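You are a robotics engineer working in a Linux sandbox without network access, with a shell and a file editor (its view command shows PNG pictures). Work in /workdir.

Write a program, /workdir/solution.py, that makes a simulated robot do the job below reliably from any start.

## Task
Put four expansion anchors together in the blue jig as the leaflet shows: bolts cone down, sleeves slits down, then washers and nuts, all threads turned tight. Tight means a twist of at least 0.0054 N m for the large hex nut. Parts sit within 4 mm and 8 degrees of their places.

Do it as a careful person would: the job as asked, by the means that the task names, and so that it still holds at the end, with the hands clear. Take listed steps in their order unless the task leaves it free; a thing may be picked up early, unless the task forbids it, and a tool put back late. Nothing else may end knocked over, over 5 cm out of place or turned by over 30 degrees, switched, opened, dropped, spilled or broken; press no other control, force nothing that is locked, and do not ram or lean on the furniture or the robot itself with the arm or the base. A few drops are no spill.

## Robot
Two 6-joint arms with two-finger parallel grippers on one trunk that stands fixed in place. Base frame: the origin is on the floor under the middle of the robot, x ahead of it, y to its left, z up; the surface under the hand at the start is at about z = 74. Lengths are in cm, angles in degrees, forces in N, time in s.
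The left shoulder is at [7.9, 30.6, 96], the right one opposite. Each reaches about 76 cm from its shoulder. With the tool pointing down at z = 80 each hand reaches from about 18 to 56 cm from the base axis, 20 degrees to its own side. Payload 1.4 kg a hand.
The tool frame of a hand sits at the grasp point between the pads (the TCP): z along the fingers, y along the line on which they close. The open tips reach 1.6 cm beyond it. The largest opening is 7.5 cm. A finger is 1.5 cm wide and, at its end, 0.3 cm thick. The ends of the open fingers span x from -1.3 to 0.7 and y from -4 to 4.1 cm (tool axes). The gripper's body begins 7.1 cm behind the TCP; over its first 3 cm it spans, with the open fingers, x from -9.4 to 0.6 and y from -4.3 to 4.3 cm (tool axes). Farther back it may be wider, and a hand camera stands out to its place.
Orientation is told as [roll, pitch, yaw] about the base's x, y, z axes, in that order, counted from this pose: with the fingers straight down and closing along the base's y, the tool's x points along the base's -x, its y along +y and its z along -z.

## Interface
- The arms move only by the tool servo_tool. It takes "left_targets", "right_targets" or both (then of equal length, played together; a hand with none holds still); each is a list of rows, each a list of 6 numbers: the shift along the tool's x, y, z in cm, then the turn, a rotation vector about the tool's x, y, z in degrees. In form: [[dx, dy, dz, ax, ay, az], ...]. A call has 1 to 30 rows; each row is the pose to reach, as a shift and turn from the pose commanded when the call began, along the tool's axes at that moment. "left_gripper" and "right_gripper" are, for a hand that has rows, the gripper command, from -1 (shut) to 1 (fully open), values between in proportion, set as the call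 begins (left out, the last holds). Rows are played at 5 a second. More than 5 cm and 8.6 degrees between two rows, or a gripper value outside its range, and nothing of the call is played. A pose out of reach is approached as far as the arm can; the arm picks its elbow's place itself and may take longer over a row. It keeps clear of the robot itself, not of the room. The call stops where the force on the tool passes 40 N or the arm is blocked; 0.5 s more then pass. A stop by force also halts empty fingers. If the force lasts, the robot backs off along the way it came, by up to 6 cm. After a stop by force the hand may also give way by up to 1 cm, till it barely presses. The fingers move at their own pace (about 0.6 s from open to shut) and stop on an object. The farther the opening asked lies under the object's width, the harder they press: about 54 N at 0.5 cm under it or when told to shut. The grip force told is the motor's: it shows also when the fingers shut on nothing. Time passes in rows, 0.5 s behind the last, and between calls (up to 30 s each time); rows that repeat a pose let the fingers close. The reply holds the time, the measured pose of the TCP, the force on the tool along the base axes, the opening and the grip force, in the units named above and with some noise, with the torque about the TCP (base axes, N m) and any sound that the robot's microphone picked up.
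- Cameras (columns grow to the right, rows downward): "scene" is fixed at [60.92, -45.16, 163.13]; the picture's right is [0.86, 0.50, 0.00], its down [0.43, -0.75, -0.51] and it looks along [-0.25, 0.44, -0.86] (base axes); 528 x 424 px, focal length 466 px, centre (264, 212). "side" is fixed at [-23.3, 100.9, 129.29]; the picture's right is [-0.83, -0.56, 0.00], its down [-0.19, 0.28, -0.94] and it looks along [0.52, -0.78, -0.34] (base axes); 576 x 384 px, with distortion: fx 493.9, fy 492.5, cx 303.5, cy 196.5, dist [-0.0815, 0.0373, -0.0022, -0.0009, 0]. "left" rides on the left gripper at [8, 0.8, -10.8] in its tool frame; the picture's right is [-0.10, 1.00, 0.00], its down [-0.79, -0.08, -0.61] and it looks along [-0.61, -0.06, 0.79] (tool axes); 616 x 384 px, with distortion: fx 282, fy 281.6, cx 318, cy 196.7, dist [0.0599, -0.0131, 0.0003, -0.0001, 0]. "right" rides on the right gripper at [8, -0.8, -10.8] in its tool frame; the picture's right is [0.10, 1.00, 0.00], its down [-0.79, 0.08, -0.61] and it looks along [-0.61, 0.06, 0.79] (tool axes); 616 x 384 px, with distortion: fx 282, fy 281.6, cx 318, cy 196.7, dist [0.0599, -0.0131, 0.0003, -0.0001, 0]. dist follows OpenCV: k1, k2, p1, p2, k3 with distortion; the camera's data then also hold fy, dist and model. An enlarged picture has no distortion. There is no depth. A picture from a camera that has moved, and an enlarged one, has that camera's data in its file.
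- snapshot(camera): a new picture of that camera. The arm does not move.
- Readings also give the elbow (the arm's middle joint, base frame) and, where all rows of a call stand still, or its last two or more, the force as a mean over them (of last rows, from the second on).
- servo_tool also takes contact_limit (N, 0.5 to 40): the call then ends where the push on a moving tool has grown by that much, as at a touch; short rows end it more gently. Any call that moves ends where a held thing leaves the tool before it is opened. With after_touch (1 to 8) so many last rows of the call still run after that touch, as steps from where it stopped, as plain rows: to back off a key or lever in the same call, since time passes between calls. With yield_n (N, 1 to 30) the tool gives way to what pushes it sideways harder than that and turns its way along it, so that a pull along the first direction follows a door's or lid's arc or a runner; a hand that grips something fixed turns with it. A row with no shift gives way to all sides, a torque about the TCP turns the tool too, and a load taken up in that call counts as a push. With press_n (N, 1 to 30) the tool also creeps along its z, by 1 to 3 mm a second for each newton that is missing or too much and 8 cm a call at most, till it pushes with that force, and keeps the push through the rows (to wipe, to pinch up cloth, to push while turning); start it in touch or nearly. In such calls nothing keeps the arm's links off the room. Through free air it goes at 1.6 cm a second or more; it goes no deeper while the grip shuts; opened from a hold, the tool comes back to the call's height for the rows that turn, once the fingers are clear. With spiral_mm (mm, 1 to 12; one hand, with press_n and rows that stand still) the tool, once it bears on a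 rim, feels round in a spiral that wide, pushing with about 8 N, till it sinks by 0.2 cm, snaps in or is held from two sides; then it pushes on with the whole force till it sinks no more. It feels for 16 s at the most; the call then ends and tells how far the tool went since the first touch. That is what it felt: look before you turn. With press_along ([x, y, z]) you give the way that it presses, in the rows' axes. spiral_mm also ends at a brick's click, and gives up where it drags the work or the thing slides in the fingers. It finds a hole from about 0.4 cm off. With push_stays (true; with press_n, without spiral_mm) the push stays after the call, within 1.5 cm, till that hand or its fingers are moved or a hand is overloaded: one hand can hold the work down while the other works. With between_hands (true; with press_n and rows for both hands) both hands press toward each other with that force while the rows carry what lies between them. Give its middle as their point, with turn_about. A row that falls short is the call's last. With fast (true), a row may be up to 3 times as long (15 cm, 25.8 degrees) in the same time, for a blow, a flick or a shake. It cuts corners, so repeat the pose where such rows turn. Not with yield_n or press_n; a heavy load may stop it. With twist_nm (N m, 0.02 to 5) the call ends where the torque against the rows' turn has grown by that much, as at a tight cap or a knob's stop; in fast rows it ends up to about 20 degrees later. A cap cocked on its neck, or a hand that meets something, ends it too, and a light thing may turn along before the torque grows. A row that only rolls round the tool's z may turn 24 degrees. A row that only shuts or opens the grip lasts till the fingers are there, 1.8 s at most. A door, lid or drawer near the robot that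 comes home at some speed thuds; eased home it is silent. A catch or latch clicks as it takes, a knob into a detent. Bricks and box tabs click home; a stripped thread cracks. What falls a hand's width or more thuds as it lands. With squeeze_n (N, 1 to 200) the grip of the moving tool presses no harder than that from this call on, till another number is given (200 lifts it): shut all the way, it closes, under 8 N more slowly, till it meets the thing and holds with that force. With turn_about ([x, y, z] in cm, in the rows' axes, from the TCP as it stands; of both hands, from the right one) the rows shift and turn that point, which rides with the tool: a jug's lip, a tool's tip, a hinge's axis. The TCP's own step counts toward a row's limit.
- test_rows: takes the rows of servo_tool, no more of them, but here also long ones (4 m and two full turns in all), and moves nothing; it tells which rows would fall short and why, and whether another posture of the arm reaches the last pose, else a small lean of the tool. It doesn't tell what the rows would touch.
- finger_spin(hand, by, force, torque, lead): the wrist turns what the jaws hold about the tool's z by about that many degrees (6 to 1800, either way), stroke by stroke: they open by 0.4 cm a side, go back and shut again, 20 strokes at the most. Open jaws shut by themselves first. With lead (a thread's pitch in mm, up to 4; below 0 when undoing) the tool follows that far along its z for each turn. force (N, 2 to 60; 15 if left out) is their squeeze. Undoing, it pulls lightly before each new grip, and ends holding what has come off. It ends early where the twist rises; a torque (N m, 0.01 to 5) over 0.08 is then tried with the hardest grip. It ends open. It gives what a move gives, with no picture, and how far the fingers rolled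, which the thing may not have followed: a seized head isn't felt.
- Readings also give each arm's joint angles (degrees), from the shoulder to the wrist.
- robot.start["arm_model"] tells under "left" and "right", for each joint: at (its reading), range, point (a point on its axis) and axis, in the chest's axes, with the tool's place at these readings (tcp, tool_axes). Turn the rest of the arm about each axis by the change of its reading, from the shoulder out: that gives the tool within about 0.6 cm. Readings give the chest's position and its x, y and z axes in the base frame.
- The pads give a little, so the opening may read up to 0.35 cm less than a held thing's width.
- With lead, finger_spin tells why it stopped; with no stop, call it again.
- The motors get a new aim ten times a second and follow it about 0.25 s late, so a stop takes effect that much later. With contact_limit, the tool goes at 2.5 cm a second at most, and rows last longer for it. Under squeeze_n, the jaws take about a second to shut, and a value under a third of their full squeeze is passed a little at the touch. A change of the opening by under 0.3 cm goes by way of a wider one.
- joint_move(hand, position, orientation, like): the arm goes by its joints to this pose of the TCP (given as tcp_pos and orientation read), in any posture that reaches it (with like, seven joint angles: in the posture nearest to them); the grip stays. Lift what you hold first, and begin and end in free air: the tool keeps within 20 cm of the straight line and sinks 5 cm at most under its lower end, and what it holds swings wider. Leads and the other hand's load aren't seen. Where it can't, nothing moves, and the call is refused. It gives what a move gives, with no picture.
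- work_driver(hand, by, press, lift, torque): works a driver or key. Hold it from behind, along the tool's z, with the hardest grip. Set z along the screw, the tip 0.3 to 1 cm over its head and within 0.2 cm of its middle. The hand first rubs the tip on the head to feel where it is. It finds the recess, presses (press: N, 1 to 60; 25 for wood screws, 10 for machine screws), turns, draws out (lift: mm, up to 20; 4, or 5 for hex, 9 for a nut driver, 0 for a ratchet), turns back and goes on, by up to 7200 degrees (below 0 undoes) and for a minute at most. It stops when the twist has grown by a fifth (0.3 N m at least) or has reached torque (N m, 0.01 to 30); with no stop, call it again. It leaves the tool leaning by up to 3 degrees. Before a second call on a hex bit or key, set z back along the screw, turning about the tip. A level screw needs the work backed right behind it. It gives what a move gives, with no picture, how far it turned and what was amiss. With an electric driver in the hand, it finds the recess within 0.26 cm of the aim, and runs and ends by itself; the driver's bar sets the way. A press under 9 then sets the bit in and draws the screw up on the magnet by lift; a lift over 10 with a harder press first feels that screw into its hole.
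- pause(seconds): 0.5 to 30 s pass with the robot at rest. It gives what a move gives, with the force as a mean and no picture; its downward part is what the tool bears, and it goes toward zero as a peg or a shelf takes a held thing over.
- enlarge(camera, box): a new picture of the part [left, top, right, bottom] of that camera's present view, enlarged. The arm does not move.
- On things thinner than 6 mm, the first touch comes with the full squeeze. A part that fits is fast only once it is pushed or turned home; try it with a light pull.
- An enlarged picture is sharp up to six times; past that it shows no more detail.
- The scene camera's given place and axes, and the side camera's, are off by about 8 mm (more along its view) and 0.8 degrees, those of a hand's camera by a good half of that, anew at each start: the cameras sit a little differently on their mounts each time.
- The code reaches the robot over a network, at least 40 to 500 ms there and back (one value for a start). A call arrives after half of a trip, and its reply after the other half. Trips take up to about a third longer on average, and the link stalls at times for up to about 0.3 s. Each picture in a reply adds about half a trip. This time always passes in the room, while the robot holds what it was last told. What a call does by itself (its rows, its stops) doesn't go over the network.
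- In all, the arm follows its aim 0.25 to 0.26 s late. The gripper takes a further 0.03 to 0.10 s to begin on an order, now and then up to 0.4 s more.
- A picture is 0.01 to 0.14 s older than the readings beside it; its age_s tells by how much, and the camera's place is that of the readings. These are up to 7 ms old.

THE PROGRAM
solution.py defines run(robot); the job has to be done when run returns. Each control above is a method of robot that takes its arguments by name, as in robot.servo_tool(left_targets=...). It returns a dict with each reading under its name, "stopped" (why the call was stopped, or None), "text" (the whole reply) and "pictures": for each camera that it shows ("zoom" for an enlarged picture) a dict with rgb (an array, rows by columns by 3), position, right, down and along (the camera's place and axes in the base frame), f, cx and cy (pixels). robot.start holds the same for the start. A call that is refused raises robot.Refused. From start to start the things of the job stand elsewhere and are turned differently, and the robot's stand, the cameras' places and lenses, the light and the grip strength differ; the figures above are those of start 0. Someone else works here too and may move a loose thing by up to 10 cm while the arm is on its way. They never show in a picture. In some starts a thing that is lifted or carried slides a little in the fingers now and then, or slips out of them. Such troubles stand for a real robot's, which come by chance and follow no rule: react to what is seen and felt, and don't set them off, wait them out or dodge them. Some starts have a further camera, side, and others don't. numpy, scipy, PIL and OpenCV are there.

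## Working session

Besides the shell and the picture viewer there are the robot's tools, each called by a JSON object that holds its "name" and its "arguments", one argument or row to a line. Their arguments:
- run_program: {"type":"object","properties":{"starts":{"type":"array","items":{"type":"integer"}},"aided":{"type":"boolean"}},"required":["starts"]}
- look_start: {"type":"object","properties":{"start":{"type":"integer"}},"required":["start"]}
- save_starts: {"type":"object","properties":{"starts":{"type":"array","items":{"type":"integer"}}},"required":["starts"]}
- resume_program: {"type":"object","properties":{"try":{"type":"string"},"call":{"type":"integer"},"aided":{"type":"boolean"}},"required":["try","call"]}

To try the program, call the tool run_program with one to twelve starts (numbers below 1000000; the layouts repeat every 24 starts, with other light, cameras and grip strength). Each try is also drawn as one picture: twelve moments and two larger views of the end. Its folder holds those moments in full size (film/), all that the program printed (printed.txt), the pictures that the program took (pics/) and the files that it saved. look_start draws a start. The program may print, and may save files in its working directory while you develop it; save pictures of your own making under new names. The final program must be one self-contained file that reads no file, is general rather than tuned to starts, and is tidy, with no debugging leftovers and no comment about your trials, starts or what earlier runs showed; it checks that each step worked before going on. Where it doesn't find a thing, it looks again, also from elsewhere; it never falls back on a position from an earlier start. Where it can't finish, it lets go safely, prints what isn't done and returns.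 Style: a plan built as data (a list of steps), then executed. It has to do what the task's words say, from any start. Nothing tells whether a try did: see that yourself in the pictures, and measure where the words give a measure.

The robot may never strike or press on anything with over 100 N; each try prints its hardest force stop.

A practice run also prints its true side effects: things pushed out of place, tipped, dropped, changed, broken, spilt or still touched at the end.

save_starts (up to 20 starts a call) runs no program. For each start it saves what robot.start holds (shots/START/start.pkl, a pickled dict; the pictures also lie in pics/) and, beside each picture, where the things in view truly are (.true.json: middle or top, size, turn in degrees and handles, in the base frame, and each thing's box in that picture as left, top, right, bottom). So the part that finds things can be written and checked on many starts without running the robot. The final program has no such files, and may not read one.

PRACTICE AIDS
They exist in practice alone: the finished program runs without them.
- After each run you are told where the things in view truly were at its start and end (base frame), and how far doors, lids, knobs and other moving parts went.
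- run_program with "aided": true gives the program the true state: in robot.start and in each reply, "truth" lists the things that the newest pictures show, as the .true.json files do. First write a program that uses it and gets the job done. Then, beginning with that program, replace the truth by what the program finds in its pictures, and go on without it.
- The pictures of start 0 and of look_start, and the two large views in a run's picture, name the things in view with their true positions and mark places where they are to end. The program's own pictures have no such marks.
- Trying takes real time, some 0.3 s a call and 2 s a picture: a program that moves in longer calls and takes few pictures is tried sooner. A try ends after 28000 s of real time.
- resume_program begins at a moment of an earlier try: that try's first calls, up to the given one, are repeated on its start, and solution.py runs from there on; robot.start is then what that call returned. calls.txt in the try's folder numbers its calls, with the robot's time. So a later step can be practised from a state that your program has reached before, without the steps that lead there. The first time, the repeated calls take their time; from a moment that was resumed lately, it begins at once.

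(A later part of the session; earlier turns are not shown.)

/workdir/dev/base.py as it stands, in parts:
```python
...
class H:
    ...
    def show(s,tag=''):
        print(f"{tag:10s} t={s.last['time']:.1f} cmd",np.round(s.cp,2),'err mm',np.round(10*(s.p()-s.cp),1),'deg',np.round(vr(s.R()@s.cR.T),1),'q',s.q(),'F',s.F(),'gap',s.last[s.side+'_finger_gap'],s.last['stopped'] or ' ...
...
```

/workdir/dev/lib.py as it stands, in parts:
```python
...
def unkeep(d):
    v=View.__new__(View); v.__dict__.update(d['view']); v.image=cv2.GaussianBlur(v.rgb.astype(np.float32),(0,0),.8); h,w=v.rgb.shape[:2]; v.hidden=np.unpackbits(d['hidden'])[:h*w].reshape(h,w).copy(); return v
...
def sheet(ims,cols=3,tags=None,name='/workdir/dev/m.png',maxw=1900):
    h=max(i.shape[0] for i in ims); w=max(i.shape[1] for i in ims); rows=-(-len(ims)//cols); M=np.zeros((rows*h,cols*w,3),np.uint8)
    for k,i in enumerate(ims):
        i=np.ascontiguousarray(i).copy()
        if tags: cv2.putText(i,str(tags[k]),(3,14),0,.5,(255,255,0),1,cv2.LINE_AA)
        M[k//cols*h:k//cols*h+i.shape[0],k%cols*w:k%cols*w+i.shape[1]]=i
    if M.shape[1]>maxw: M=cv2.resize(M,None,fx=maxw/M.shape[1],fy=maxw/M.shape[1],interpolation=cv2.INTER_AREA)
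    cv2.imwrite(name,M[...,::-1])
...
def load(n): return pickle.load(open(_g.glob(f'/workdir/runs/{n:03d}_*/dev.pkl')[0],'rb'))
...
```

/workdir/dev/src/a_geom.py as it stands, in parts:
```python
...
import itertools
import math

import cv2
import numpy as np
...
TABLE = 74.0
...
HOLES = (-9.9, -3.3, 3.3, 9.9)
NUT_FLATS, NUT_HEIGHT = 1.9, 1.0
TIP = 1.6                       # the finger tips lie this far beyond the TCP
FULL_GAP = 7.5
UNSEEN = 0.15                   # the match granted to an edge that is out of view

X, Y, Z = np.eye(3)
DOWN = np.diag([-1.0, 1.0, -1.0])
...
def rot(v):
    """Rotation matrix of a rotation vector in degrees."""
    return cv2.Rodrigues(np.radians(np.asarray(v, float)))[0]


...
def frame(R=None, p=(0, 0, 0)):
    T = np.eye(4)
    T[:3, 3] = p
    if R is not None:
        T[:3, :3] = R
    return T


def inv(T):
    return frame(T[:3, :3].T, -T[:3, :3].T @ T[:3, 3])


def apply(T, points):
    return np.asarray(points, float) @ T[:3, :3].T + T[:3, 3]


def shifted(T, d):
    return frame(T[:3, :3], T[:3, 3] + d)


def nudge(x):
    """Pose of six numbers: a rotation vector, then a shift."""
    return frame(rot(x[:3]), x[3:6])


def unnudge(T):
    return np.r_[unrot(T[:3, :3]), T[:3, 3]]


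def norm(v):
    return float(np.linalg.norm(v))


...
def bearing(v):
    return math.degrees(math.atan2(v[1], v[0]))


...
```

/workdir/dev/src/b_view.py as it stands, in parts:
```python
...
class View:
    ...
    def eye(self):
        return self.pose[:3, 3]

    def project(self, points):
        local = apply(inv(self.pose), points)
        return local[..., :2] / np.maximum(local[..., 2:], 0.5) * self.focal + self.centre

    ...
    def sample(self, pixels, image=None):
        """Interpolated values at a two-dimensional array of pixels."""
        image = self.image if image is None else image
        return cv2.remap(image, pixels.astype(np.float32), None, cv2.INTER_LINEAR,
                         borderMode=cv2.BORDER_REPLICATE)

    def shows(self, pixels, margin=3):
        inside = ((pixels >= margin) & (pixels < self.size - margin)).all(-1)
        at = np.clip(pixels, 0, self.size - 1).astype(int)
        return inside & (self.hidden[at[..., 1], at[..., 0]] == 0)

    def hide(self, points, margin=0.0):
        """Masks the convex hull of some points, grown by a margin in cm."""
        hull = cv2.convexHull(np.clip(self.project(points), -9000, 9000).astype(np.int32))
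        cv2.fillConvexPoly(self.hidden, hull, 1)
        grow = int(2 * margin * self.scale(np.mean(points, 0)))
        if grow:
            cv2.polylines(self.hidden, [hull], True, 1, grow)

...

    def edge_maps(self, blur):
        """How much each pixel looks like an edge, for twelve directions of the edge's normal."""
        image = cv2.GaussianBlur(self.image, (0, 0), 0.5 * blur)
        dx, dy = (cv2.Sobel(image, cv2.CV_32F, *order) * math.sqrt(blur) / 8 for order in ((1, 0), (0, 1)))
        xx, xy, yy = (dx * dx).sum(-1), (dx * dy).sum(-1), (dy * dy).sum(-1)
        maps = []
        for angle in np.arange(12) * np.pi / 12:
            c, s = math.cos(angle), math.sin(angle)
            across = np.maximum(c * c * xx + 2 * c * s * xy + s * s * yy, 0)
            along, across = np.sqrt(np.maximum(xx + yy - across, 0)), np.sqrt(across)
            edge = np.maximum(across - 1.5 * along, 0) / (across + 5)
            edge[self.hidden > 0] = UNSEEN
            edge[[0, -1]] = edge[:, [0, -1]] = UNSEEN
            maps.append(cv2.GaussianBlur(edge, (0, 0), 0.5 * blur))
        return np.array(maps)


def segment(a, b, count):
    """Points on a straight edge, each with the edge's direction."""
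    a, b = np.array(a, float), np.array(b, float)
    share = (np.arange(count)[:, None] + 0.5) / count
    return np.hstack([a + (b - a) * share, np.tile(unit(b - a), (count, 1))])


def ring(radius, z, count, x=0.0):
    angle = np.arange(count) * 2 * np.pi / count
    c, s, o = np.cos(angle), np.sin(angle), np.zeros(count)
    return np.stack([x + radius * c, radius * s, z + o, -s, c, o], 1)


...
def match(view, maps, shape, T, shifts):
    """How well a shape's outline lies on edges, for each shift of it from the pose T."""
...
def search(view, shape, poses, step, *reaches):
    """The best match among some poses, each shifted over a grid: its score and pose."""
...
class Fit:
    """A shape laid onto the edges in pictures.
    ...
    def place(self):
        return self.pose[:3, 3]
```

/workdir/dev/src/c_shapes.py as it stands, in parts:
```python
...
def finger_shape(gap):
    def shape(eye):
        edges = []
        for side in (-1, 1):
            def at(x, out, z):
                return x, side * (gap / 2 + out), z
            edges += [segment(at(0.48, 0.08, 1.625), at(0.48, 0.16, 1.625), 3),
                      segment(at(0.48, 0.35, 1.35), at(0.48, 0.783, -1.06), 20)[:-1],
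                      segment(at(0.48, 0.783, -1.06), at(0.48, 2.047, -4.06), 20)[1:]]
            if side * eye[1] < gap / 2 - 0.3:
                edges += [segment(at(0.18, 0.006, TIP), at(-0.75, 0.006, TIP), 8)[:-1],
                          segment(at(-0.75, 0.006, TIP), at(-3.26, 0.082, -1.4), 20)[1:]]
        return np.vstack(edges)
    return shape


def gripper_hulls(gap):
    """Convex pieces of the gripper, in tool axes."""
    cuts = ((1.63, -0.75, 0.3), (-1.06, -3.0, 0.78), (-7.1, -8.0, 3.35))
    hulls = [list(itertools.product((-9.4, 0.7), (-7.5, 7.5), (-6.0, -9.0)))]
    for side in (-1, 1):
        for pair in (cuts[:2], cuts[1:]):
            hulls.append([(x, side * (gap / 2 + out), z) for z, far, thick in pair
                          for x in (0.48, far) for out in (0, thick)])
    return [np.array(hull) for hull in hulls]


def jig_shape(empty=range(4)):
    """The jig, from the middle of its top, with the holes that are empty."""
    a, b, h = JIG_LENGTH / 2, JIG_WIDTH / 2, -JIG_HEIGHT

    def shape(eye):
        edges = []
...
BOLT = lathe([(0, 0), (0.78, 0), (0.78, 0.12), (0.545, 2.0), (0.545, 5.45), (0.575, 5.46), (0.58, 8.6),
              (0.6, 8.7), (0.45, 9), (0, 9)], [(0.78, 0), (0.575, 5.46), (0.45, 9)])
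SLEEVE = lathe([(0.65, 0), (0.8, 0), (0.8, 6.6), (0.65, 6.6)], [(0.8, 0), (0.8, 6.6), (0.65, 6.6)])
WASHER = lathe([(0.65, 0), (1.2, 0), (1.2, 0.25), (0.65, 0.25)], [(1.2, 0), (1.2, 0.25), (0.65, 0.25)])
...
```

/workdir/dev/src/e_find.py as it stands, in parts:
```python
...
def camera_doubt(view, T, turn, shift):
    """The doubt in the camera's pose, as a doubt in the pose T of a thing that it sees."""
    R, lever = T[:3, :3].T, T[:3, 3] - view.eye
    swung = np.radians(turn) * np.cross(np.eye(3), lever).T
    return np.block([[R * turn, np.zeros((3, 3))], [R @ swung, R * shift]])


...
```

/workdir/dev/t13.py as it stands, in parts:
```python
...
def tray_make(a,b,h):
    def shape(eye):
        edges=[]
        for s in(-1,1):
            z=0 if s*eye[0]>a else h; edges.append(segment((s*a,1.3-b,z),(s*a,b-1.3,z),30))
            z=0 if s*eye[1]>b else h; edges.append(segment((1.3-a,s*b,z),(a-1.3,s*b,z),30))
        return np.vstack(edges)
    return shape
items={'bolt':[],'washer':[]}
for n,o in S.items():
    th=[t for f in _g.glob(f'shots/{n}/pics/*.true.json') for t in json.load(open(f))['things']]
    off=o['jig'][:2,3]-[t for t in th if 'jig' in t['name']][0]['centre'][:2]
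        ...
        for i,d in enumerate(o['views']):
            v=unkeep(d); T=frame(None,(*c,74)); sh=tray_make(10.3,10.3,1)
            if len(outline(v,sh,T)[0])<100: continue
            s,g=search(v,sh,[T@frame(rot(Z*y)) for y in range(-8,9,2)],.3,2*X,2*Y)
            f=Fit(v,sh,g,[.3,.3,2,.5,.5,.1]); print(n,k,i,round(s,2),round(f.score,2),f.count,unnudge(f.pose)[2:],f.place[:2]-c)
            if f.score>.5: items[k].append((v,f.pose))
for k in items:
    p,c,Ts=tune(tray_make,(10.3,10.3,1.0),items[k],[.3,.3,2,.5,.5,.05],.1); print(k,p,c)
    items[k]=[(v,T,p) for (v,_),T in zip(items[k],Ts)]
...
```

View /workdir/dev/m.png

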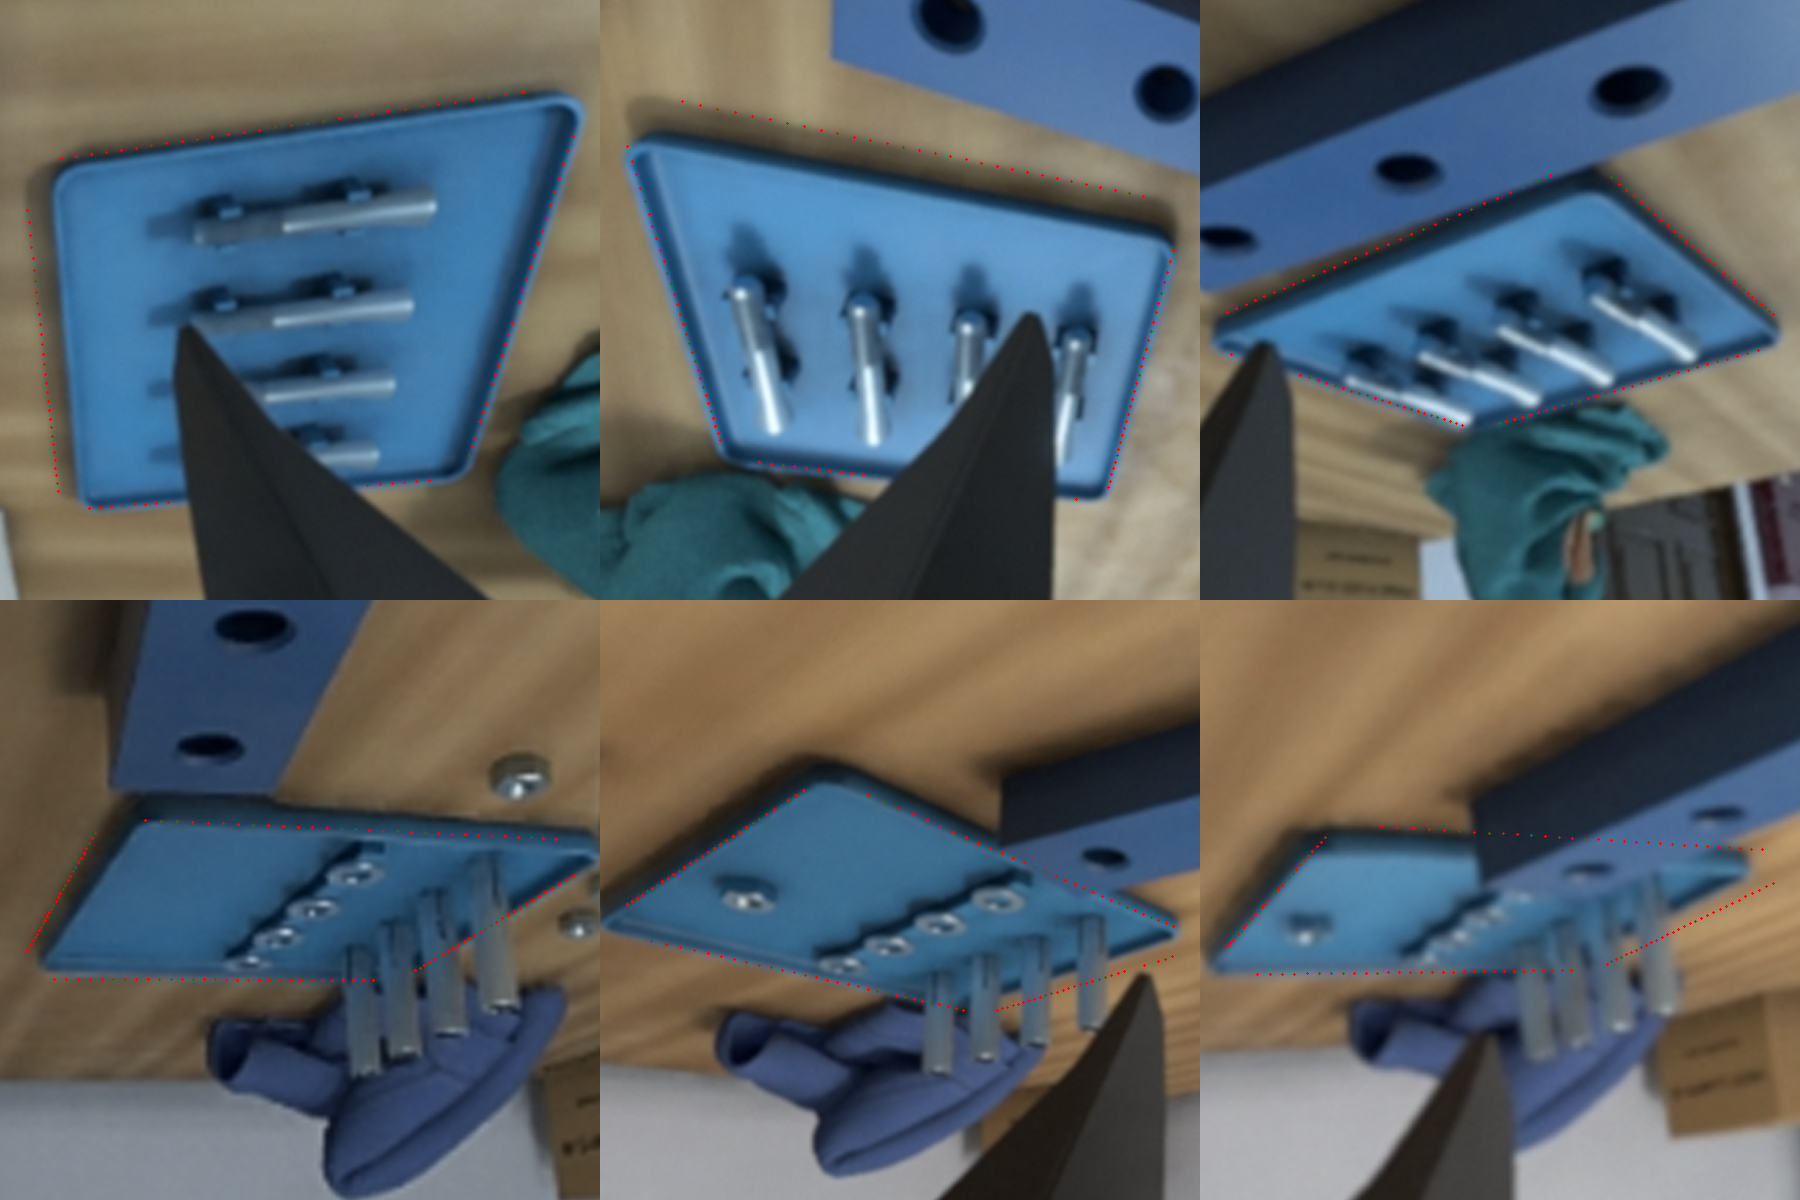

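```bash
cd /workdir && cat > dev/t14.py <<'E'
exec(open('/workdir/dev/lib.py').read())
S=pickle.load(open('dev/surv.pkl','rb'))
xs,ys=np.meshgrid(np.arange(8,84,.25),np.arange(-56,80,.25),indexing='ij'); P=np.stack([xs,ys,0*xs+74.3],-1)
ims=[]
for n,o in S.items():
    C=[];W=[]
    for d in o['views']:
        v=unkeep(d); px=v.project(P); w=v.shows(px)*((v.eye[2]-74)/np.linalg.norm(P-v.eye,axis=-1))**2*(apply(inv(v.pose),P)[...,2]>5)
        C.append(v.sample(px)); W.append(w)
    C=np.log(np.array(C)+8); W=np.array(W)
    ch=np.stack([C[...,2]-C[...,0],C[...,1]-(C[...,0]+C[...,2])/2],-1)
    wood=np.median(ch[W>.6],0); d=ch-wood
    print(n,wood)
    M=(d*W[...,None]).sum(0)/(W.sum(0)+1e-6)[...,None]
    bare=((abs(d[...,0])<.22)*(abs(d[...,1])<.1)*W).sum(0)/(W.sum(0)+1e-6)
    blue=((d[...,0]>.9)*W).sum(0)/(W.sum(0)+1e-6)
    white=((d[...,0]>.25)*(d[...,0]<.8)*(C.min(-1)>np.log(110))*W).sum(0)/(W.sum(0)+1e-6)
    ims.append((np.stack([bare,white,blue],-1)[::-1,::-1]*255).astype(np.uint8))
sheet(ims,3,list(S))
E
python3 dev/t14.py
```

```text
1 [-0.28  0.06]
3 [-0.4   0.05]
11 [-0.48  0.05]
16 [-0.45  0.08]
17 [-0.34  0.03]
22 [-0.48  0.06]
```

View /workdir/dev/m.png

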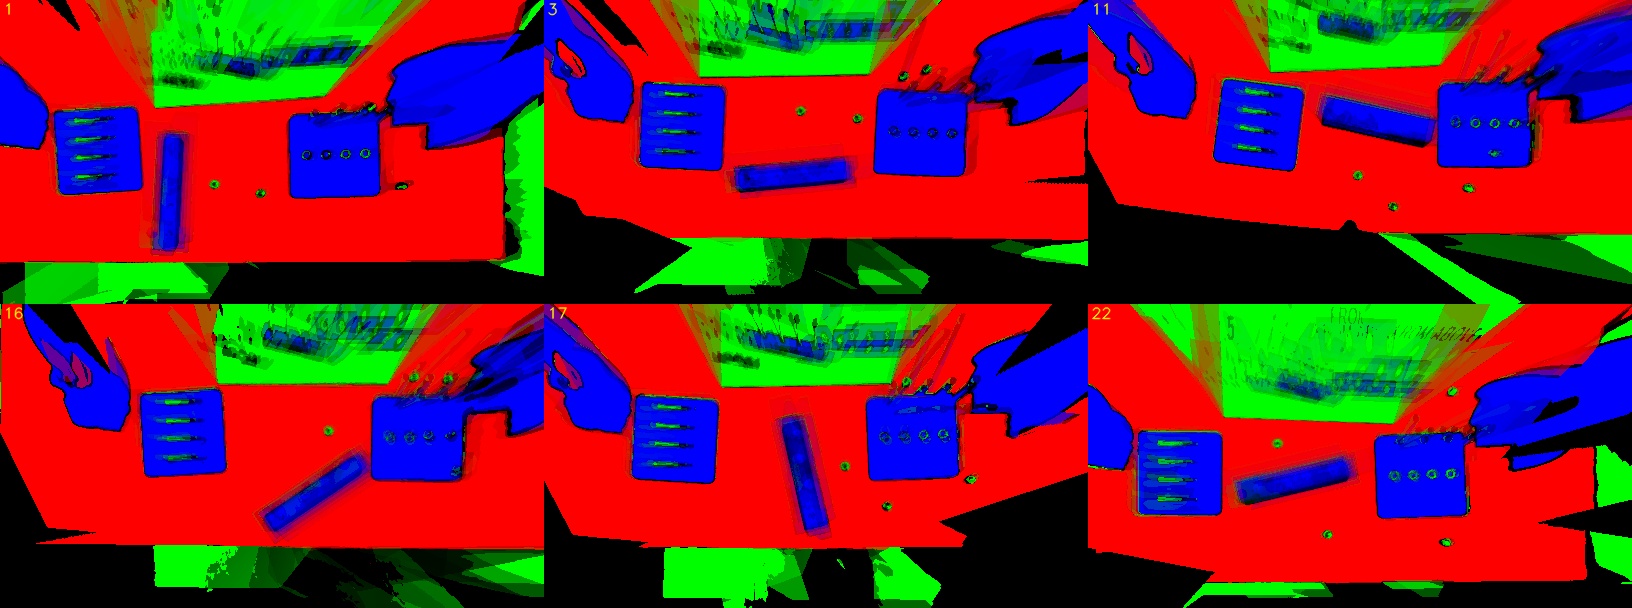

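```bash
cd /workdir && python3 - <<'E'
s=open('dev/t13.py').read()
s=s.replace("v=unkeep(d); T=","v=unkeep(d); lg=np.log(v.image+8); v.image=np.repeat(np.clip(lg[...,2:]-lg[...,:1],-.2,.55)*80,3,-1); T=").replace("print(n,k,i,round(s,2),round(f.score,2),f.count,unnudge(f.pose)[2:],f.place[:2]-c)","").replace("<100","<85")
s=s.replace("print(k,p,c)","print(k,p,c,len(Ts),[round(Fit(v,tray_make(*p),T,[1,1,2,.5,.5,.3]).score,2) for (v,_),T in zip(items[k],Ts)])")
open('dev/t13.py','w').write(s)
E
python3 dev/t13.py | grep -v '^$'
cat > dev/t15.py <<'E'
exec(open('/workdir/dev/lib.py').read())
import json
S=pickle.load(open('dev/surv.pkl','rb'))
CELL=.25
def scan(views,shape,poses,box,count):
    xs,ys=(np.arange(a,b,CELL) for a,b in box); cells=np.stack(np.meshgrid(xs,ys,0,indexing='ij'),-1)[:,:,0]
    total=np.zeros((len(poses),len(xs),len(ys))); weight=np.full(total.shape[1:],1e-6); sharp=total.copy()
    for v in views:
        maps=v.edge_maps(1.3); mid=cells+Z*(TABLE+.5); local=apply(inv(v.pose),mid)
        w=v.shows(v.project(mid),8)*(local[...,2]>5)*np.clip((v.eye[2]-TABLE)*25/(local**2).sum(-1)-.25,0,1)
        sc=np.zeros_like(total)
        for i in range(0,len(xs),32):
            for j in range(0,len(ys),32):
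                t=np.s_[i:i+32,j:j+32]; use=w[t]>0
                if not use.any(): continue
                c=cells[t][use]; m=c.mean(0)
                for k,T in enumerate(poses): sc[k][t][use]=match(v,maps,shape,shifted(T,m),c-m)
        total+=w*ndi.maximum_filter(sc,(1,5,5)); weight+=w; sharp+=w*sc
    score=(total+.1*sharp)/(weight+.15)/1.1; best=score.max(0); out=[]
    for _ in range(count):
        i,j=np.unravel_index(best.argmax(),best.shape); out.append((best[i,j],shifted(poses[score[:,i,j].argmax()],cells[i,j])))
        best[np.linalg.norm(cells-cells[i,j],axis=-1)<2]=0
    return out
for n,o in S.items():
    th=[t for f in _g.glob(f'shots/{n}/pics/*.true.json') for t in json.load(open(f))['things']]
    off=o['jig'][:2,3]-[t for t in th if 'jig' in t['name']][0]['centre'][:2]
    vs=[unkeep(d) for d in o['views']][:7]
    def name(T,dz=0):
        p=apply(T,Z*dz)[:2]-off; t=min(th,key=lambda t:norm(p-t['centre'][:2])); return t['name'].split()[-1][:3] if norm(p-t['centre'][:2])<2.5 else str(np.round(p).astype(int))
    cen=lambda k:np.unique([t['centre'][:2] for t in th if k in t['name']],axis=0).mean(0)+off
    box=lambda c:((c[0]-10,c[0]+10),(c[1]-10,c[1]+10))
    for k,sh,ps,b,c,dz in[('nut',nut_shape,[frame(rot(Z*y),Z*74.1) for y in(0,30)],((18,70),(-42,45)),12,0),('washer',WASHER,[frame(None,Z*75.25)],box(cen('washer')),6,0),('sleeve',SLEEVE,[frame(None,Z*74.4)],box(cen('washer')),6,0),
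        ('bolt',BOLT,[frame(rot(Z*y)@rot(Y*90),Z*76)@frame(None,-4.5*Z) for y in(-98,-94,-90,-86,-82,82,86,90,94,98)],box(cen('bolt')),6,4.5)]:
        t=time.time(); r=scan(vs,sh,ps,b,c); print(n,k,f'{time.time()-t:.1f}s',*[f'{s:.2f}:{name(T,dz)}'+(f'{bearing(T[:3,2]):.0f}' if dz else '') for s,T in r])
E
python3 dev/t15.py
```

```text
bolt [10.05 10.15  0.97] 0.26248057743470304 20 [1.0, 0.98, 0.95, 0.93, 0.75, 1.0, 0.82, 0.98, 0.99, 1.0, 0.98, 1.0, 1.0, 0.98, 1.0, 1.0, 0.85, 1.0, 0.92, 0.81]
washer [10.   10.57  0.97] 0.41232795813276635 17 [0.89, 0.86, 0.92, 0.91, 0.93, 0.86, 0.82, 0.78, 0.86, 0.73, 0.83, 0.85, 0.81, 0.83, 0.97, 0.93, 0.89]
1 nut 5.0s 0.42:nut 0.41:nut 0.35:[33 38] 0.34:[41 37] 0.31:[48 37] 0.29:was 0.29:was 0.28:[26 38] 0.27:was 0.26:[56  2] 0.25:[56 -5] 0.25:was
1 washer 0.7s 0.42:was 0.40:was 0.40:was 0.37:was 0.19:[36  7] 0.18:sle
1 sleeve 0.8s 0.24:sle 0.22:sle 0.21:sle 0.20:sle 0.19:was 0.17:was
1 bolt 3.5s 0.31:bol-86 0.30:[55 50]-94 0.30:[39 52]-82 0.30:bol-86 0.29:bol-82 0.29:bol94
3 nut 4.9s 0.39:nut 0.33:[39 22] 0.32:nut 0.32:[39 29] 0.31:[41  8] 0.31:[40 15] 0.24:[48 42] 0.24:was 0.24:[53 42] 0.23:[57 42] 0.23:was 0.21:[44 42]
3 washer 0.8s 0.34:was 0.32:was 0.31:was 0.21:was 0.20:sle 0.17:was
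3 sleeve 0.9s 0.19:sle 0.17:sle 0.15:[47 -7] 0.14:[ 47 -11] 0.13:was 0.13:sle
3 bolt 3.6s 0.34:[60 40]90 0.34:[60 42]90 0.32:bol-86 0.32:[41 45]90 0.31:[60 46]-86 0.31:[60 38]90
11 nut 3.8s 0.37:nut 0.31:nut 0.26:[54 18] 0.25:was 0.23:[50 -2] 0.23:[47 34] 0.22:[56 33] 0.22:[43 35] 0.22:[52 34] 0.21:[53 11] 0.21:[51  5] 0.21:bol
11 washer 0.8s 0.38:was 0.29:was 0.21:was 0.20:was 0.19:sle 0.17:was
11 sleeve 0.8s 0.21:sle 0.20:sle 0.14:[47 -9] 0.13:was 0.13:[ 48 -13] 0.12:was
11 bolt 3.2s 0.36:bol82 0.36:[59 39]82 0.35:[41 39]82 0.35:[60 41]-98 0.35:bol-94 0.33:bol-98
16 nut 5.9s 0.38:nut 0.35:[35  4] 0.34:[39 -1] 0.33:[44 -7] 0.28:[31 10] 0.24:was 0.23:[54 31] 0.22:[58 32] 0.22:[53 37] 0.21:[59 38] 0.21:[49 39] 0.21:was
16 washer 0.8s 0.33:was 0.30:was 0.25:was 0.22:was 0.22:[ 42 -13] 0.21:sle
16 sleeve 0.8s 0.24:sle 0.20:sle 0.14:sle 0.14:was 0.14:[ 46 -13] 0.14:sle
16 bolt 3.9s 0.34:bol-86 0.34:bol94 0.34:[60 38]82 0.33:bol94 0.33:bol-86 0.32:bol94
17 nut 5.4s 0.41:nut 0.34:[46 16] 0.34:[39 14] 0.34:[32 12] 0.32:[53 17] 0.28:[34 -6] 0.27:was 0.26:was 0.24:[48 43] 0.24:[43 43] 0.23:[52 43] 0.22:[57 43]
17 washer 0.8s 0.38:was 0.36:was 0.31:was 0.22:[42 -3] 0.22:sle 0.21:was
17 sleeve 0.9s 0.23:sle 0.18:sle 0.16:[48 -6] 0.16:[48 -2] 0.16:was 0.15:[48 -9]
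17 bolt 3.2s 0.34:[59 42]-90 0.34:[59 40]-98 0.33:[59 44]-90 0.33:bol82 0.32:[41 46]86 0.31:bol-94
22 nut 4.7s 0.44:nut 0.34:[39 31] 0.31:nut 0.31:[37 38] 0.30:[41 24] 0.30:was 0.29:[42 17] 0.29:was 0.28:was 0.28:was 0.25:[49  2] 0.23:[62  5]
22 washer 0.7s 0.45:was 0.40:was 0.39:was 0.37:was 0.27:[49  2] 0.25:[49 -4]
22 sleeve 0.9s 0.30:sle 0.28:sle 0.28:sle 0.23:sle 0.19:[38  3] 0.18:[38 -1]
22 bolt 2.5s 0.31:[50 50]90 0.29:[50 52]90 0.28:[50 54]90 0.27:[50 48]90 0.27:bol90 0.26:bol90
```

```bash
cd /workdir && cat > dev/t16.py <<'E'
exec(open('/workdir/dev/lib.py').read())
ims=[];tags=[]
for r in (8,9,10,11):
    try: D=load(r)
    except Exception as e: print(r,e); continue
    print(r,[d['tag'] for d in D])
    for t in('hoverz','sleeve','washer','overz','sl','done','nu'):
        for d in [d for d in D if d['tag']==t][:1]:
            if t not in tags: ims.append(d['view']['rgb']); tags.append(t)
sheet(ims,3,tags)
E
python3 dev/t16.py
```

```text
8 ['hover', 'hoverz', 'lowz', 'held', 'over', 'overz', 'watch', 'watchz', 'inz', 'donez', 'hover', 'hoverz', 'lowz', 'held', 'over', 'overz', 'watch', 'watchz', 'inz', 'donez']
9 ['jig', 'boltz', 'jig', 'boltz', 'jig', 'boltz', 'jig', 'boltz', 'sleeve', 'sleeve', 'washer', 'washer', 'nut', 'nut', 'nut']
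10 ['sleeve', 'sl', 'sl', 'sl', 'sl', 'done', 'washer', 'wa', 'wa', 'wa', 'wa', 'in', 'done', 'sleeve', 'sl', 'sl', 'sl', 'sl', 'done', 'washer', 'wa', 'wa', 'wa', 'wa', 'in', 'done', 'nut', 'nut', 'nu', 'nu', 'nu', 'nu', 'low']
11 ['sleeve', 'wide', 'sl', 'sl', 'sl', 'low', 'done', 'washer', 'wide', 'wa', 'wa', 'wa', 'low', 'in', 'done', 'sleeve', 'wide', 'sl', 'sl', 'sl', 'low', 'done', 'washer', 'wide', 'wa', 'wa', 'wa', 'low', 'in', 'done', 'nut', 'nut', 'wide', 'nu', 'nu', 'nu', 'low']
```

View /workdir/dev/m.png

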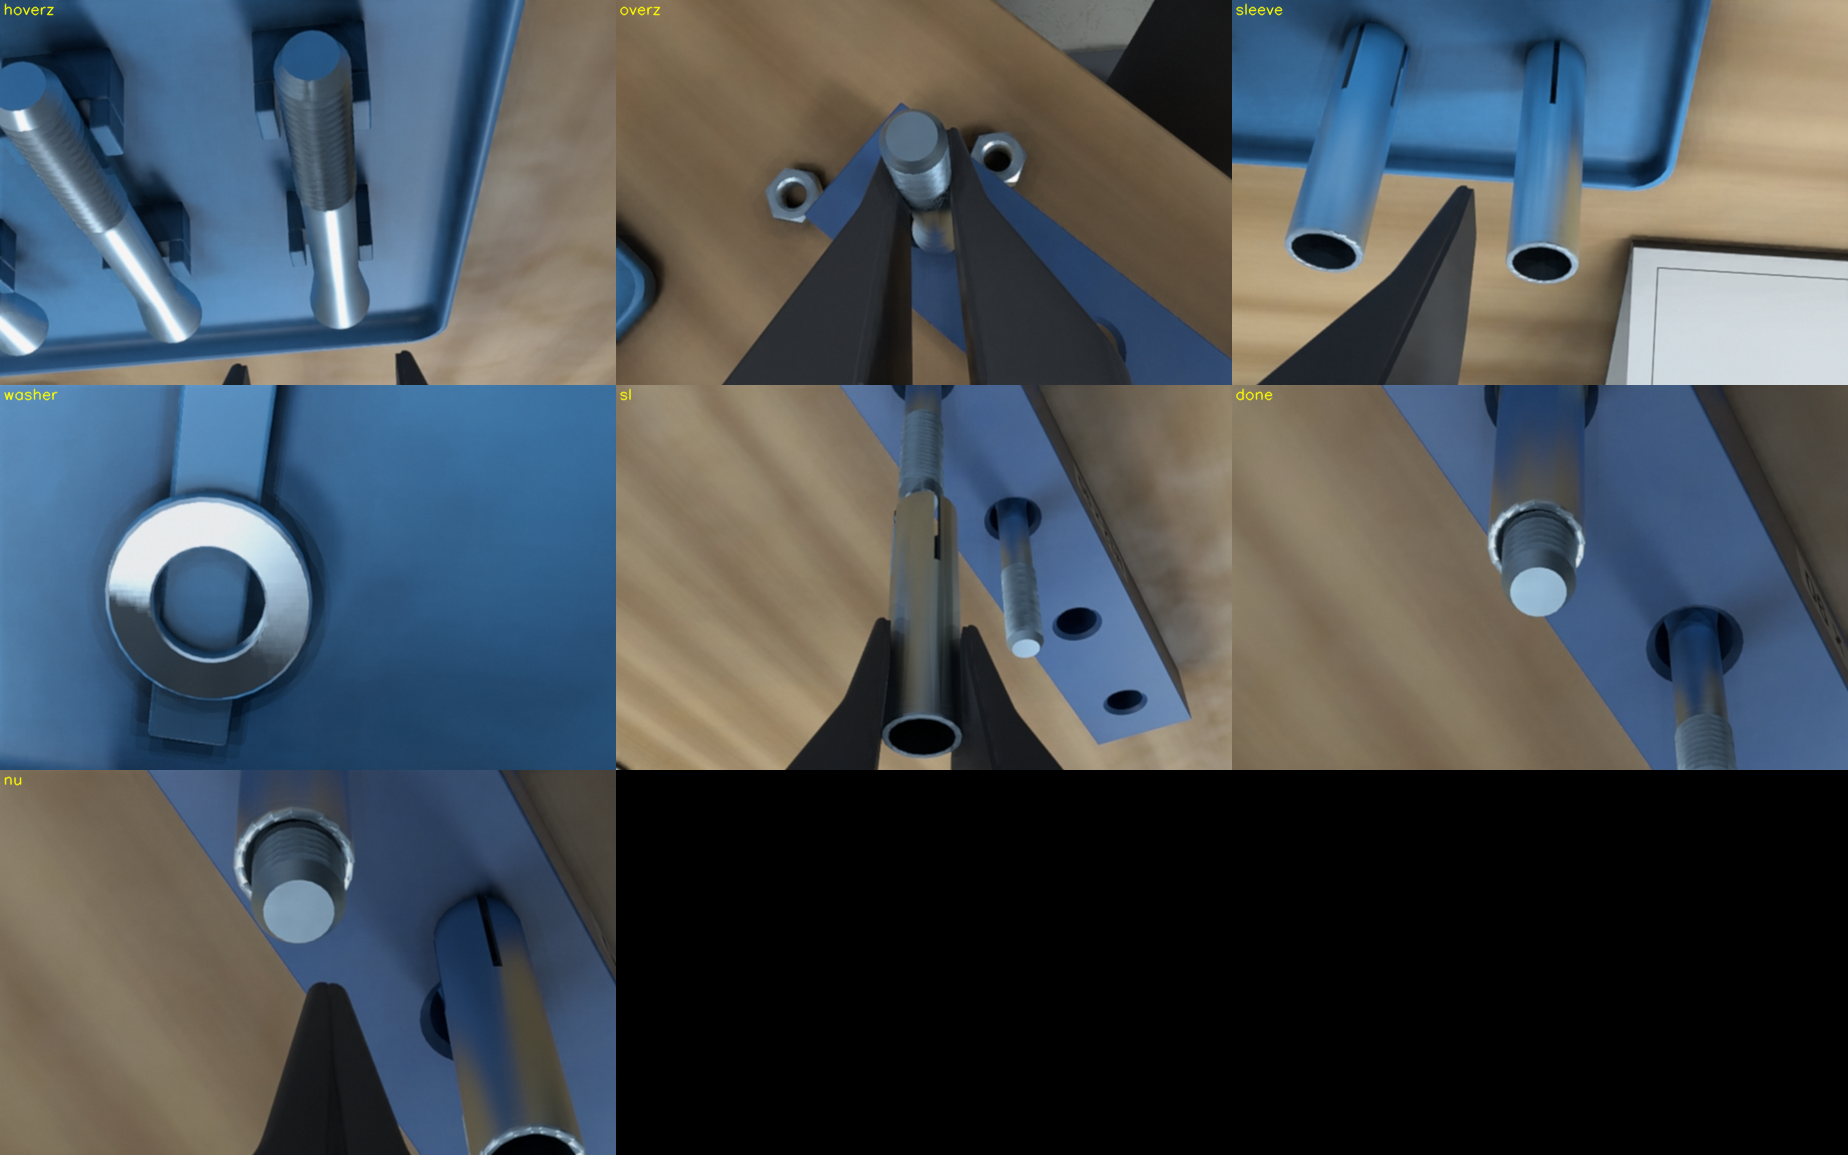

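```bash
cd /workdir && python3 - <<'E'
import re
p='dev/src/a_geom.py'; s=open(p).read()
s=s.replace('''NUT_FLATS, NUT_HEIGHT = 1.9, 1.0
''','''NUT_FLATS, NUT_HEIGHT = 1.9, 1.0
PITCH = 0.175
TRAY_HALF = {"bolt tray": (10.05, 10.15), "sleeve tray": (10.0, 10.57)}
TRAY_FLOOR, TRAY_RIM = 0.4, 1.0
LEAFLET_HALF = 21.0
''')
s=s.replace('''def nudge(x):''','''def flat(x, y, yaw=0.0, z=TABLE):
    """A level pose."""
    return frame(rot(Z * yaw), (x, y, z))


def yaw_of(T):
    return bearing(T[:3, 0])


def turned(T, point, turn):
    """The pose T, turned by a rotation vector about a point."""
    R = rot(turn)
    return frame(R, point - R @ point) @ T


def nudge(x):''')
open(p,'w').write(s)
p='dev/src/b_view.py'; s=open(p).read()
s=s.replace('''    def edge_maps(self, blur):''','''    def tint(self):
        """For each pixel, how much bluer than red and how green it is, whatever the light."""
        red, green, blue = np.moveaxis(np.log(self.image + 8), -1, 0)
        return np.dstack([blue - red, green - (red + blue) / 2])

    def blueness(self):
        """A copy of the picture in which only the outlines of blue things show."""
        other = copy.copy(self)
        other.image = np.repeat(np.clip(self.tint()[..., :1], -0.2, 0.55) * 80, 3, -1)
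        return other

    def edge_maps(self, blur):''')
open(p,'w').write(s)
p='dev/src/c_shapes.py'; s=open(p).read()
s=s.replace('''    return shape



def lathe''','''    return shape


def tray_shape(name):
    """A tray's silhouette, from the middle of its underside."""
    a, b = TRAY_HALF[name]

    def shape(eye):
        edges = []
        for s in (-1, 1):
            z = 0 if s * eye[0] > a else TRAY_RIM
            edges.append(segment((s * a, 1.3 - b, z), (s * a, b - 1.3, z), 40))
            z = 0 if s * eye[1] > b else TRAY_RIM
            edges.append(segment((1.3 - a, s * b, z), (a - 1.3, s * b, z), 40))
        return np.vstack(edges)
    return shape


def lathe''')
s+='''

def above(shape, z):
    """The part of a shape that lies above a height."""
    def part(eye):
        edges = shape(eye)
        return edges[edges[:, 2] > z]
    return part


def drum(radius, bottom, top):
    """Points that enclose a cylinder."""
    return np.vstack([ring(radius * 1.04, z, 12)[:, :3] for z in (bottom, top)])


def box_corners(a, b, bottom, top):
    return np.array(list(itertools.product((-a, a), (-b, b), (bottom, top))))


@dataclass
class Kind:
    """A kind of part. Its origin is the middle of the end that goes down."""
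    shape: object
    length: float
    radius: float
    width: float        # where the fingers hold it
    seat: float         # height of its origin over the jig's top, once fitted
    hover: float        # height at which it is aimed at its place
    squeeze: float


KINDS = {"bolt": Kind(BOLT, 9.0, 0.78, 1.1, -2.6, 1.5, 200),
         "sleeve": Kind(SLEEVE, 6.6, 0.8, 1.6, -1.43, 2.0, 200),
         "washer": Kind(WASHER, 0.25, 1.2, 2.4, 5.17, 3.0, 15),
         "nut": Kind(nut_shape, NUT_HEIGHT, 1.1, NUT_FLATS, 5.42, 3.0, 200)}
BOLT_TIP = KINDS["bolt"].seat + KINDS["bolt"].length
'''
open(p,'w').write(s)
p='dev/src/a_geom.py'; s=open(p).read()
s=s.replace("import math\n","import math\nfrom dataclasses import dataclass\n"); open(p,'w').write(s)
E
cat >> dev/src/e_find.py <<'E'
def refit(view, shape, T, reach, turn, doubt):
    """Finds a level thing again within `reach` cm and `turn` degrees of T.

    `doubt` is the doubt in the camera's turn and shift.
    """
    yaws = np.linspace(-turn, turn, 2 * math.ceil(turn / 3) + 1)
    start = search(view, shape, [T @ frame(rot(Z * yaw)) for yaw in yaws], max(0.12, reach / 16),
                   reach * X, reach * Y)[1]
    root = np.hstack([camera_doubt(view, start, *doubt), np.diag([0, 0, 2, 0.5, 0.5, 0])[:, 2:5]])
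    return Fit(view, shape, start, root, (7, 5, 4, 3, 2, 2) if reach > 2 else (4, 3, 2, 2))


def table_cells(step):
    xs, ys = np.meshgrid(np.arange(8, 84, step), np.arange(-56, 80, step), indexing="ij")
    return np.stack([xs, ys, np.full(xs.shape, TABLE + 0.3)], -1)


def steepness(view, cells):
    """How squarely a picture looks down on each cell; zero where it does not show it."""
    local = apply(inv(view.pose), cells)
    return view.shows(view.project(cells)) * (local[..., 2] > 5) * (view.eye[2] - TABLE) ** 2 / (local ** 2).sum(-1)


def table_tint(views):
    """The tint of the bare table in these pictures."""
    cells = table_cells(1.0)
    tints = np.vstack([view.sample(view.project(cells), view.tint())[steepness(view, cells) > 0.4]
                       for view in views])
    return np.median(tints[tints[:, 0] < np.percentile(tints[:, 0], 10) + 0.25], 0)


class TableMap:
    """The table from above: for each cell, how surely it is bare, blue or white."""

    STEP = 0.5

    def __init__(self, views):
        self.cells, wood = table_cells(self.STEP), table_tint(views)
        votes, weights = 0, 0
        for view in views:
            pixels, weight = view.project(self.cells), steepness(view, self.cells)
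            blue, green = np.moveaxis(view.sample(pixels, view.tint()) - wood, -1, 0)
            bright = view.sample(pixels).min(-1) > 80
            votes = votes + weight * np.array([(abs(blue) < 0.22) & (abs(green) < 0.1), blue > 0.85,
                                               (blue > 0.22) & (blue < 0.8) & bright])
            weights = weights + weight
        self.seen = weights > 0.1
        self.bare, self.blue, self.white = (votes / (weights + 0.01)).astype(np.float32)

    def best(self, patches, allowed, turn):
        """The level pose at which some patches, each (map, x0, x1, y0, y1), cover their maps best."""
        xs, ys = np.meshgrid(*[np.arange(-50, 51) * self.STEP] * 2, indexing="ij")
        found = []
        for yaw in np.arange(-turn, turn + 0.1, 2.0):
            x, y, _ = np.moveaxis(np.dstack([xs, ys, xs * 0]) @ rot(Z * yaw), -1, 0)
            score = 0
            for values, x0, x1, y0, y1 in patches:
                kernel = ((x > x0) & (x < x1) & (y > y0) & (y < y1)).astype(np.float32)
                score = score + cv2.filter2D(values, -1, kernel / kernel.sum(), borderType=cv2.BORDER_CONSTANT)
            score = score * allowed / len(patches)
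            at = np.unravel_index(score.argmax(), score.shape)
            found.append((score[at], *self.cells[at][:2], yaw))
        score, x, y, yaw = max(found)
        return flat(x, y, yaw) if score > 0.55 else None

    def tray(self, name, allowed):
        a, b = TRAY_HALF[name]
        inside = [(self.blue, x, x + a, y, y + b) for x in (-a, 0) for y in (-b, 0)]
        around = [(self.bare, -a - 2, -a, -b, b), (self.bare, a, a + 2, -b, b),
                  (self.bare, -a, a, -b - 2, -b), (self.bare, -a, a, b, b + 2)]
        return self.best(inside + around, allowed, 30)

    def leaflet(self):
        """The middle of the leaflet's front foot."""
        half = LEAFLET_HALF
        patches = [(self.white, 0, 2, -half, 0), (self.white, 0, 2, 0, half), (self.white, 0, 8, -half, half),
                   (self.bare, -2, 0, -half, half)]
        return self.best(patches, self.cells[..., 0] > 30, 20)

    def front(self):
        """The x of the table's near edge."""
        return self.cells[np.argmax((self.bare > 0.5).sum(1) * self.STEP > 15), 0, 0]


def scan(view, wood, shape, poses, count):
    """Places in a wide picture where a metal part may lie in one of the poses, the likeliest first."""
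    blue = view.tint()[..., 0] - wood[0]
    bright = view.image.mean(-1) > 0.6 * cv2.blur(view.image.mean(-1), (31, 31))
    metal = ((blue > 0.2) & (blue < 0.9) & bright & (view.hidden == 0)).astype(np.uint8)
    metal = cv2.GaussianBlur(cv2.morphologyEx(metal, cv2.MORPH_OPEN, np.ones((2, 2))).astype(np.float32), (0, 0), 2.5)
    maps = view.edge_maps(1.3) * np.clip(0.2 + 3 * metal, 0, 1) + 0.15 * metal
    maps[:, view.hidden > 0] = 0.05
    cells = table_cells(0.25)
    usable = (steepness(view, cells) > 0.3) & (view.sample(view.project(cells), cv2.dilate(metal, np.ones((9, 9)))) > 0.1)
    scores, cells = np.zeros((len(poses), *usable.shape)), cells * [1, 1, 0]
    for i, j in itertools.product(*(range(0, size, 32) for size in usable.shape)):
        tile = np.s_[i:i + 32, j:j + 32]
        places = cells[tile][usable[tile]]
        for score, T in zip(scores, poses if len(places) else []):
            score[tile][usable[tile]] = match(view, maps, shape, shifted(T, places[0]), places - places[0])
    best, found = scores.max(0), []
    while len(found) < count and best.max() > 0.13:
        i, j = np.unravel_index(best.argmax(), best.shape)
        found.append((best[i, j], shifted(poses[scores[:, i, j].argmax()], cells[i, j])))
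        best[np.linalg.norm(cells - cells[i, j], axis=-1) < 2.2] = 0
    return found


E
cat > dev/t17.py <<'E'
exec(open('/workdir/dev/lib.py').read())
import json
S=pickle.load(open('dev/surv.pkl','rb'))
for n,o in S.items():
    th=[t for f in _g.glob(f'shots/{n}/pics/*.true.json') for t in json.load(open(f))['things']]
    off=o['jig'][:2,3]-[t for t in th if 'jig' in t['name']][0]['centre'][:2]
    vs=[unkeep(d) for d in o['views']]
    t=time.time(); M=TableMap(vs); y=M.cells[...,1]
    A=M.tray('bolt tray',y>18); B=M.tray('sleeve tray',y<18); Lf=M.leaflet()
    print(n,*[unnudge(T)[2:5] if T is not None else None for T in(A,B,Lf)],M.front(),round(time.time()-t,1),[np.round(t['centre'][:2]+off) for t in th if 'nut' in t['name']][:3])
    wood=table_tint(vs)
    def name(T,dz=0):
        p=apply(T,Z*dz)[:2]-off; t=min(th,key=lambda t:norm(p-t['centre'][:2])); return t['name'].split()[-1][:3] if norm(p-t['centre'][:2])<2.5 else str(np.round(p).astype(int))
    for v in vs[:4]:
        v.hide(apply(o['jig'],box_corners(13,2.5,-3.4,0)),.2); v.hide(np.vstack([apply(Lf,box_corners(0,21,0,0)),apply(Lf,box_corners(0,21,28,28)+[9,0,0])]),.5)
        t=time.time(); r=scan(v,wood,nut_shape,[frame(rot(Z*y),Z*74.1) for y in(0,30)],7); print(f'   {time.time()-t:.1f}s',*[f'{s:.2f}:{name(T)}' for s,T in r])
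E
python3 dev/t17.py
```

```text
1 [ 0. 46. 55.] [ 0.  44.5 -3.5] [ 4.  58.5 18.5] 18.5 4.0 [array([38., 27.]), array([35., 15.]), array([ 37., -19.])]
   0.7s 0.65:nut 0.63:nut 0.43:was 0.43:[ 58 -11] 0.43:was 0.37:was 0.35:was
   0.7s 0.48:nut 0.45:nut 0.41:was 0.36:was 0.29:[72 41] 0.28:[70 41] 0.28:[54 60]
   0.5s 0.35:[75 41] 0.30:[68 41] 0.28:[73 41] 0.28:[70 41] 0.27:[79 40] 0.26:[63 41] 0.22:[49 60]
   0.6s 0.50:was 0.49:was 0.48:[56 -5] 0.47:[ 56 -17] 0.46:was 0.44:[56  1] 0.42:[ 57 -12]
3 [ 0. 52. 45.] [  0.  50. -14.] [ 0.  65.  19.5] 24.5 4.2 [array([56., 16.]), array([64., -9.]), array([54.,  2.])]
   0.6s 0.45:nut 0.36:was 0.34:was 0.33:was 0.33:[59 50] 0.30:bol 0.30:[55 51]
   0.7s 0.40:nut 0.39:nut 0.30:[61 48] 0.29:bol 0.27:bol 0.25:bol 0.25:[50 50]
   0.6s 0.41:nut 0.28:[64 72] 0.24:bol 0.23:[59 49] 0.21:[61 47] 0.20:[60 36] 0.19:[45 50]
   0.5s 0.56:nut 0.48:nut 0.43:was 0.43:was 0.43:[ 62 -12] 0.43:was 0.42:[ 61 -23]
11 [-8.  52.5 37. ] [  0.  52. -18.] [ 2.  66.5 13. ] 25.5 3.9 [array([32.,  4.]), array([ 37., -14.]), array([40., 13.])]
   0.5s 0.62:nut 0.54:nut 0.45:nut 0.37:[ 44 -20] 0.35:was 0.34:[54 42] 0.30:[50 42]
   0.6s 0.43:nut 0.38:bol 0.34:[60 38] 0.33:bol 0.32:[59 40] 0.31:[55 41] 0.30:bol
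   0.5s 0.35:[79 34] 0.32:[64 66] 0.31:[77 34] 0.29:bol 0.29:[59 40] 0.27:[60 38] 0.25:[74 34]
   0.5s 0.44:was 0.43:was 0.42:[ 63 -17] 0.38:was 0.29:[59 42] 0.23:[ 60 -13] 0.22:[61 45]
16 [ 0.  51.5 34. ] [  0.   50.  -23.5] [ 0.  64.   3.5] 23.0 4.5 [array([52., -2.]), array([ 65., -23.]), array([ 42., -32.])]
   0.5s 0.35:was 0.33:was 0.23:[62 26] 0.23:[46 38] 0.22:[51 39] 0.22:[55 49] 0.21:bol
   0.5s 0.36:bol 0.34:[60 38] 0.30:[55 38] 0.30:[61 36] 0.30:bol 0.28:[51 38] 0.28:[46 38]
   0.5s 0.32:[64 60] 0.32:[59 38] 0.28:bol 0.23:[61 37] 0.23:[55 38] 0.22:[61 26] 0.21:[68 68]
   0.5s 0.48:nut 0.42:was 0.41:was 0.29:[60 40] 0.27:[55 40] 0.27:[ 60 -19] 0.26:bol
17 [ 0. 50. 47.] [  0.  50. -12.] [ 0.  63.5 15. ] 23.0 4.3 [array([ 40., -26.]), array([43.,  5.]), array([ 64., -10.])]
   0.5s 0.47:nut 0.47:[34 -6] 0.41:was 0.40:was 0.39:was 0.34:[59 51] 0.32:was
   0.4s 0.40:nut 0.32:bol 0.28:[60 48] 0.27:bol 0.27:[59 50] 0.26:bol 0.25:[54 51]
   0.5s 0.39:[81 35] 0.27:[64 72] 0.27:[79 34] 0.23:bol 0.22:[60 37] 0.22:[59 50] 0.21:[77 35]
   0.4s 0.60:nut 0.45:[ 63 -21] 0.43:[ 63 -15] 0.43:was 0.41:was 0.41:[63 -9] 0.40:was
22 [ 0.  41.5 56.5] [ 0. 41. -3.] [-2.  54.5 24. ] 14.5 4.0 [array([49., 32.]), array([24., -9.]), array([26., 20.])]
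   0.5s 0.49:was 0.49:was 0.44:was 0.42:[52 -6] 0.42:[ 52 -17] 0.40:[ 52 -12] 0.39:was
   0.6s 0.52:nut 0.42:was 0.40:nut 0.28:[49 61] 0.27:[40 61] 0.26:[44 61] 0.25:[50 -1]
   0.4s 0.61:nut 0.23:[49 61] 0.19:[50 67] 0.19:bol 0.18:[50 47] 0.15:[48 58] 0.15:[48 67]
   0.5s 0.50:was 0.50:nut 0.46:[ 50 -16] 0.45:[50 -4] 0.43:[ 50 -10] 0.42:[49  2] 0.37:[ 61 -11]
```

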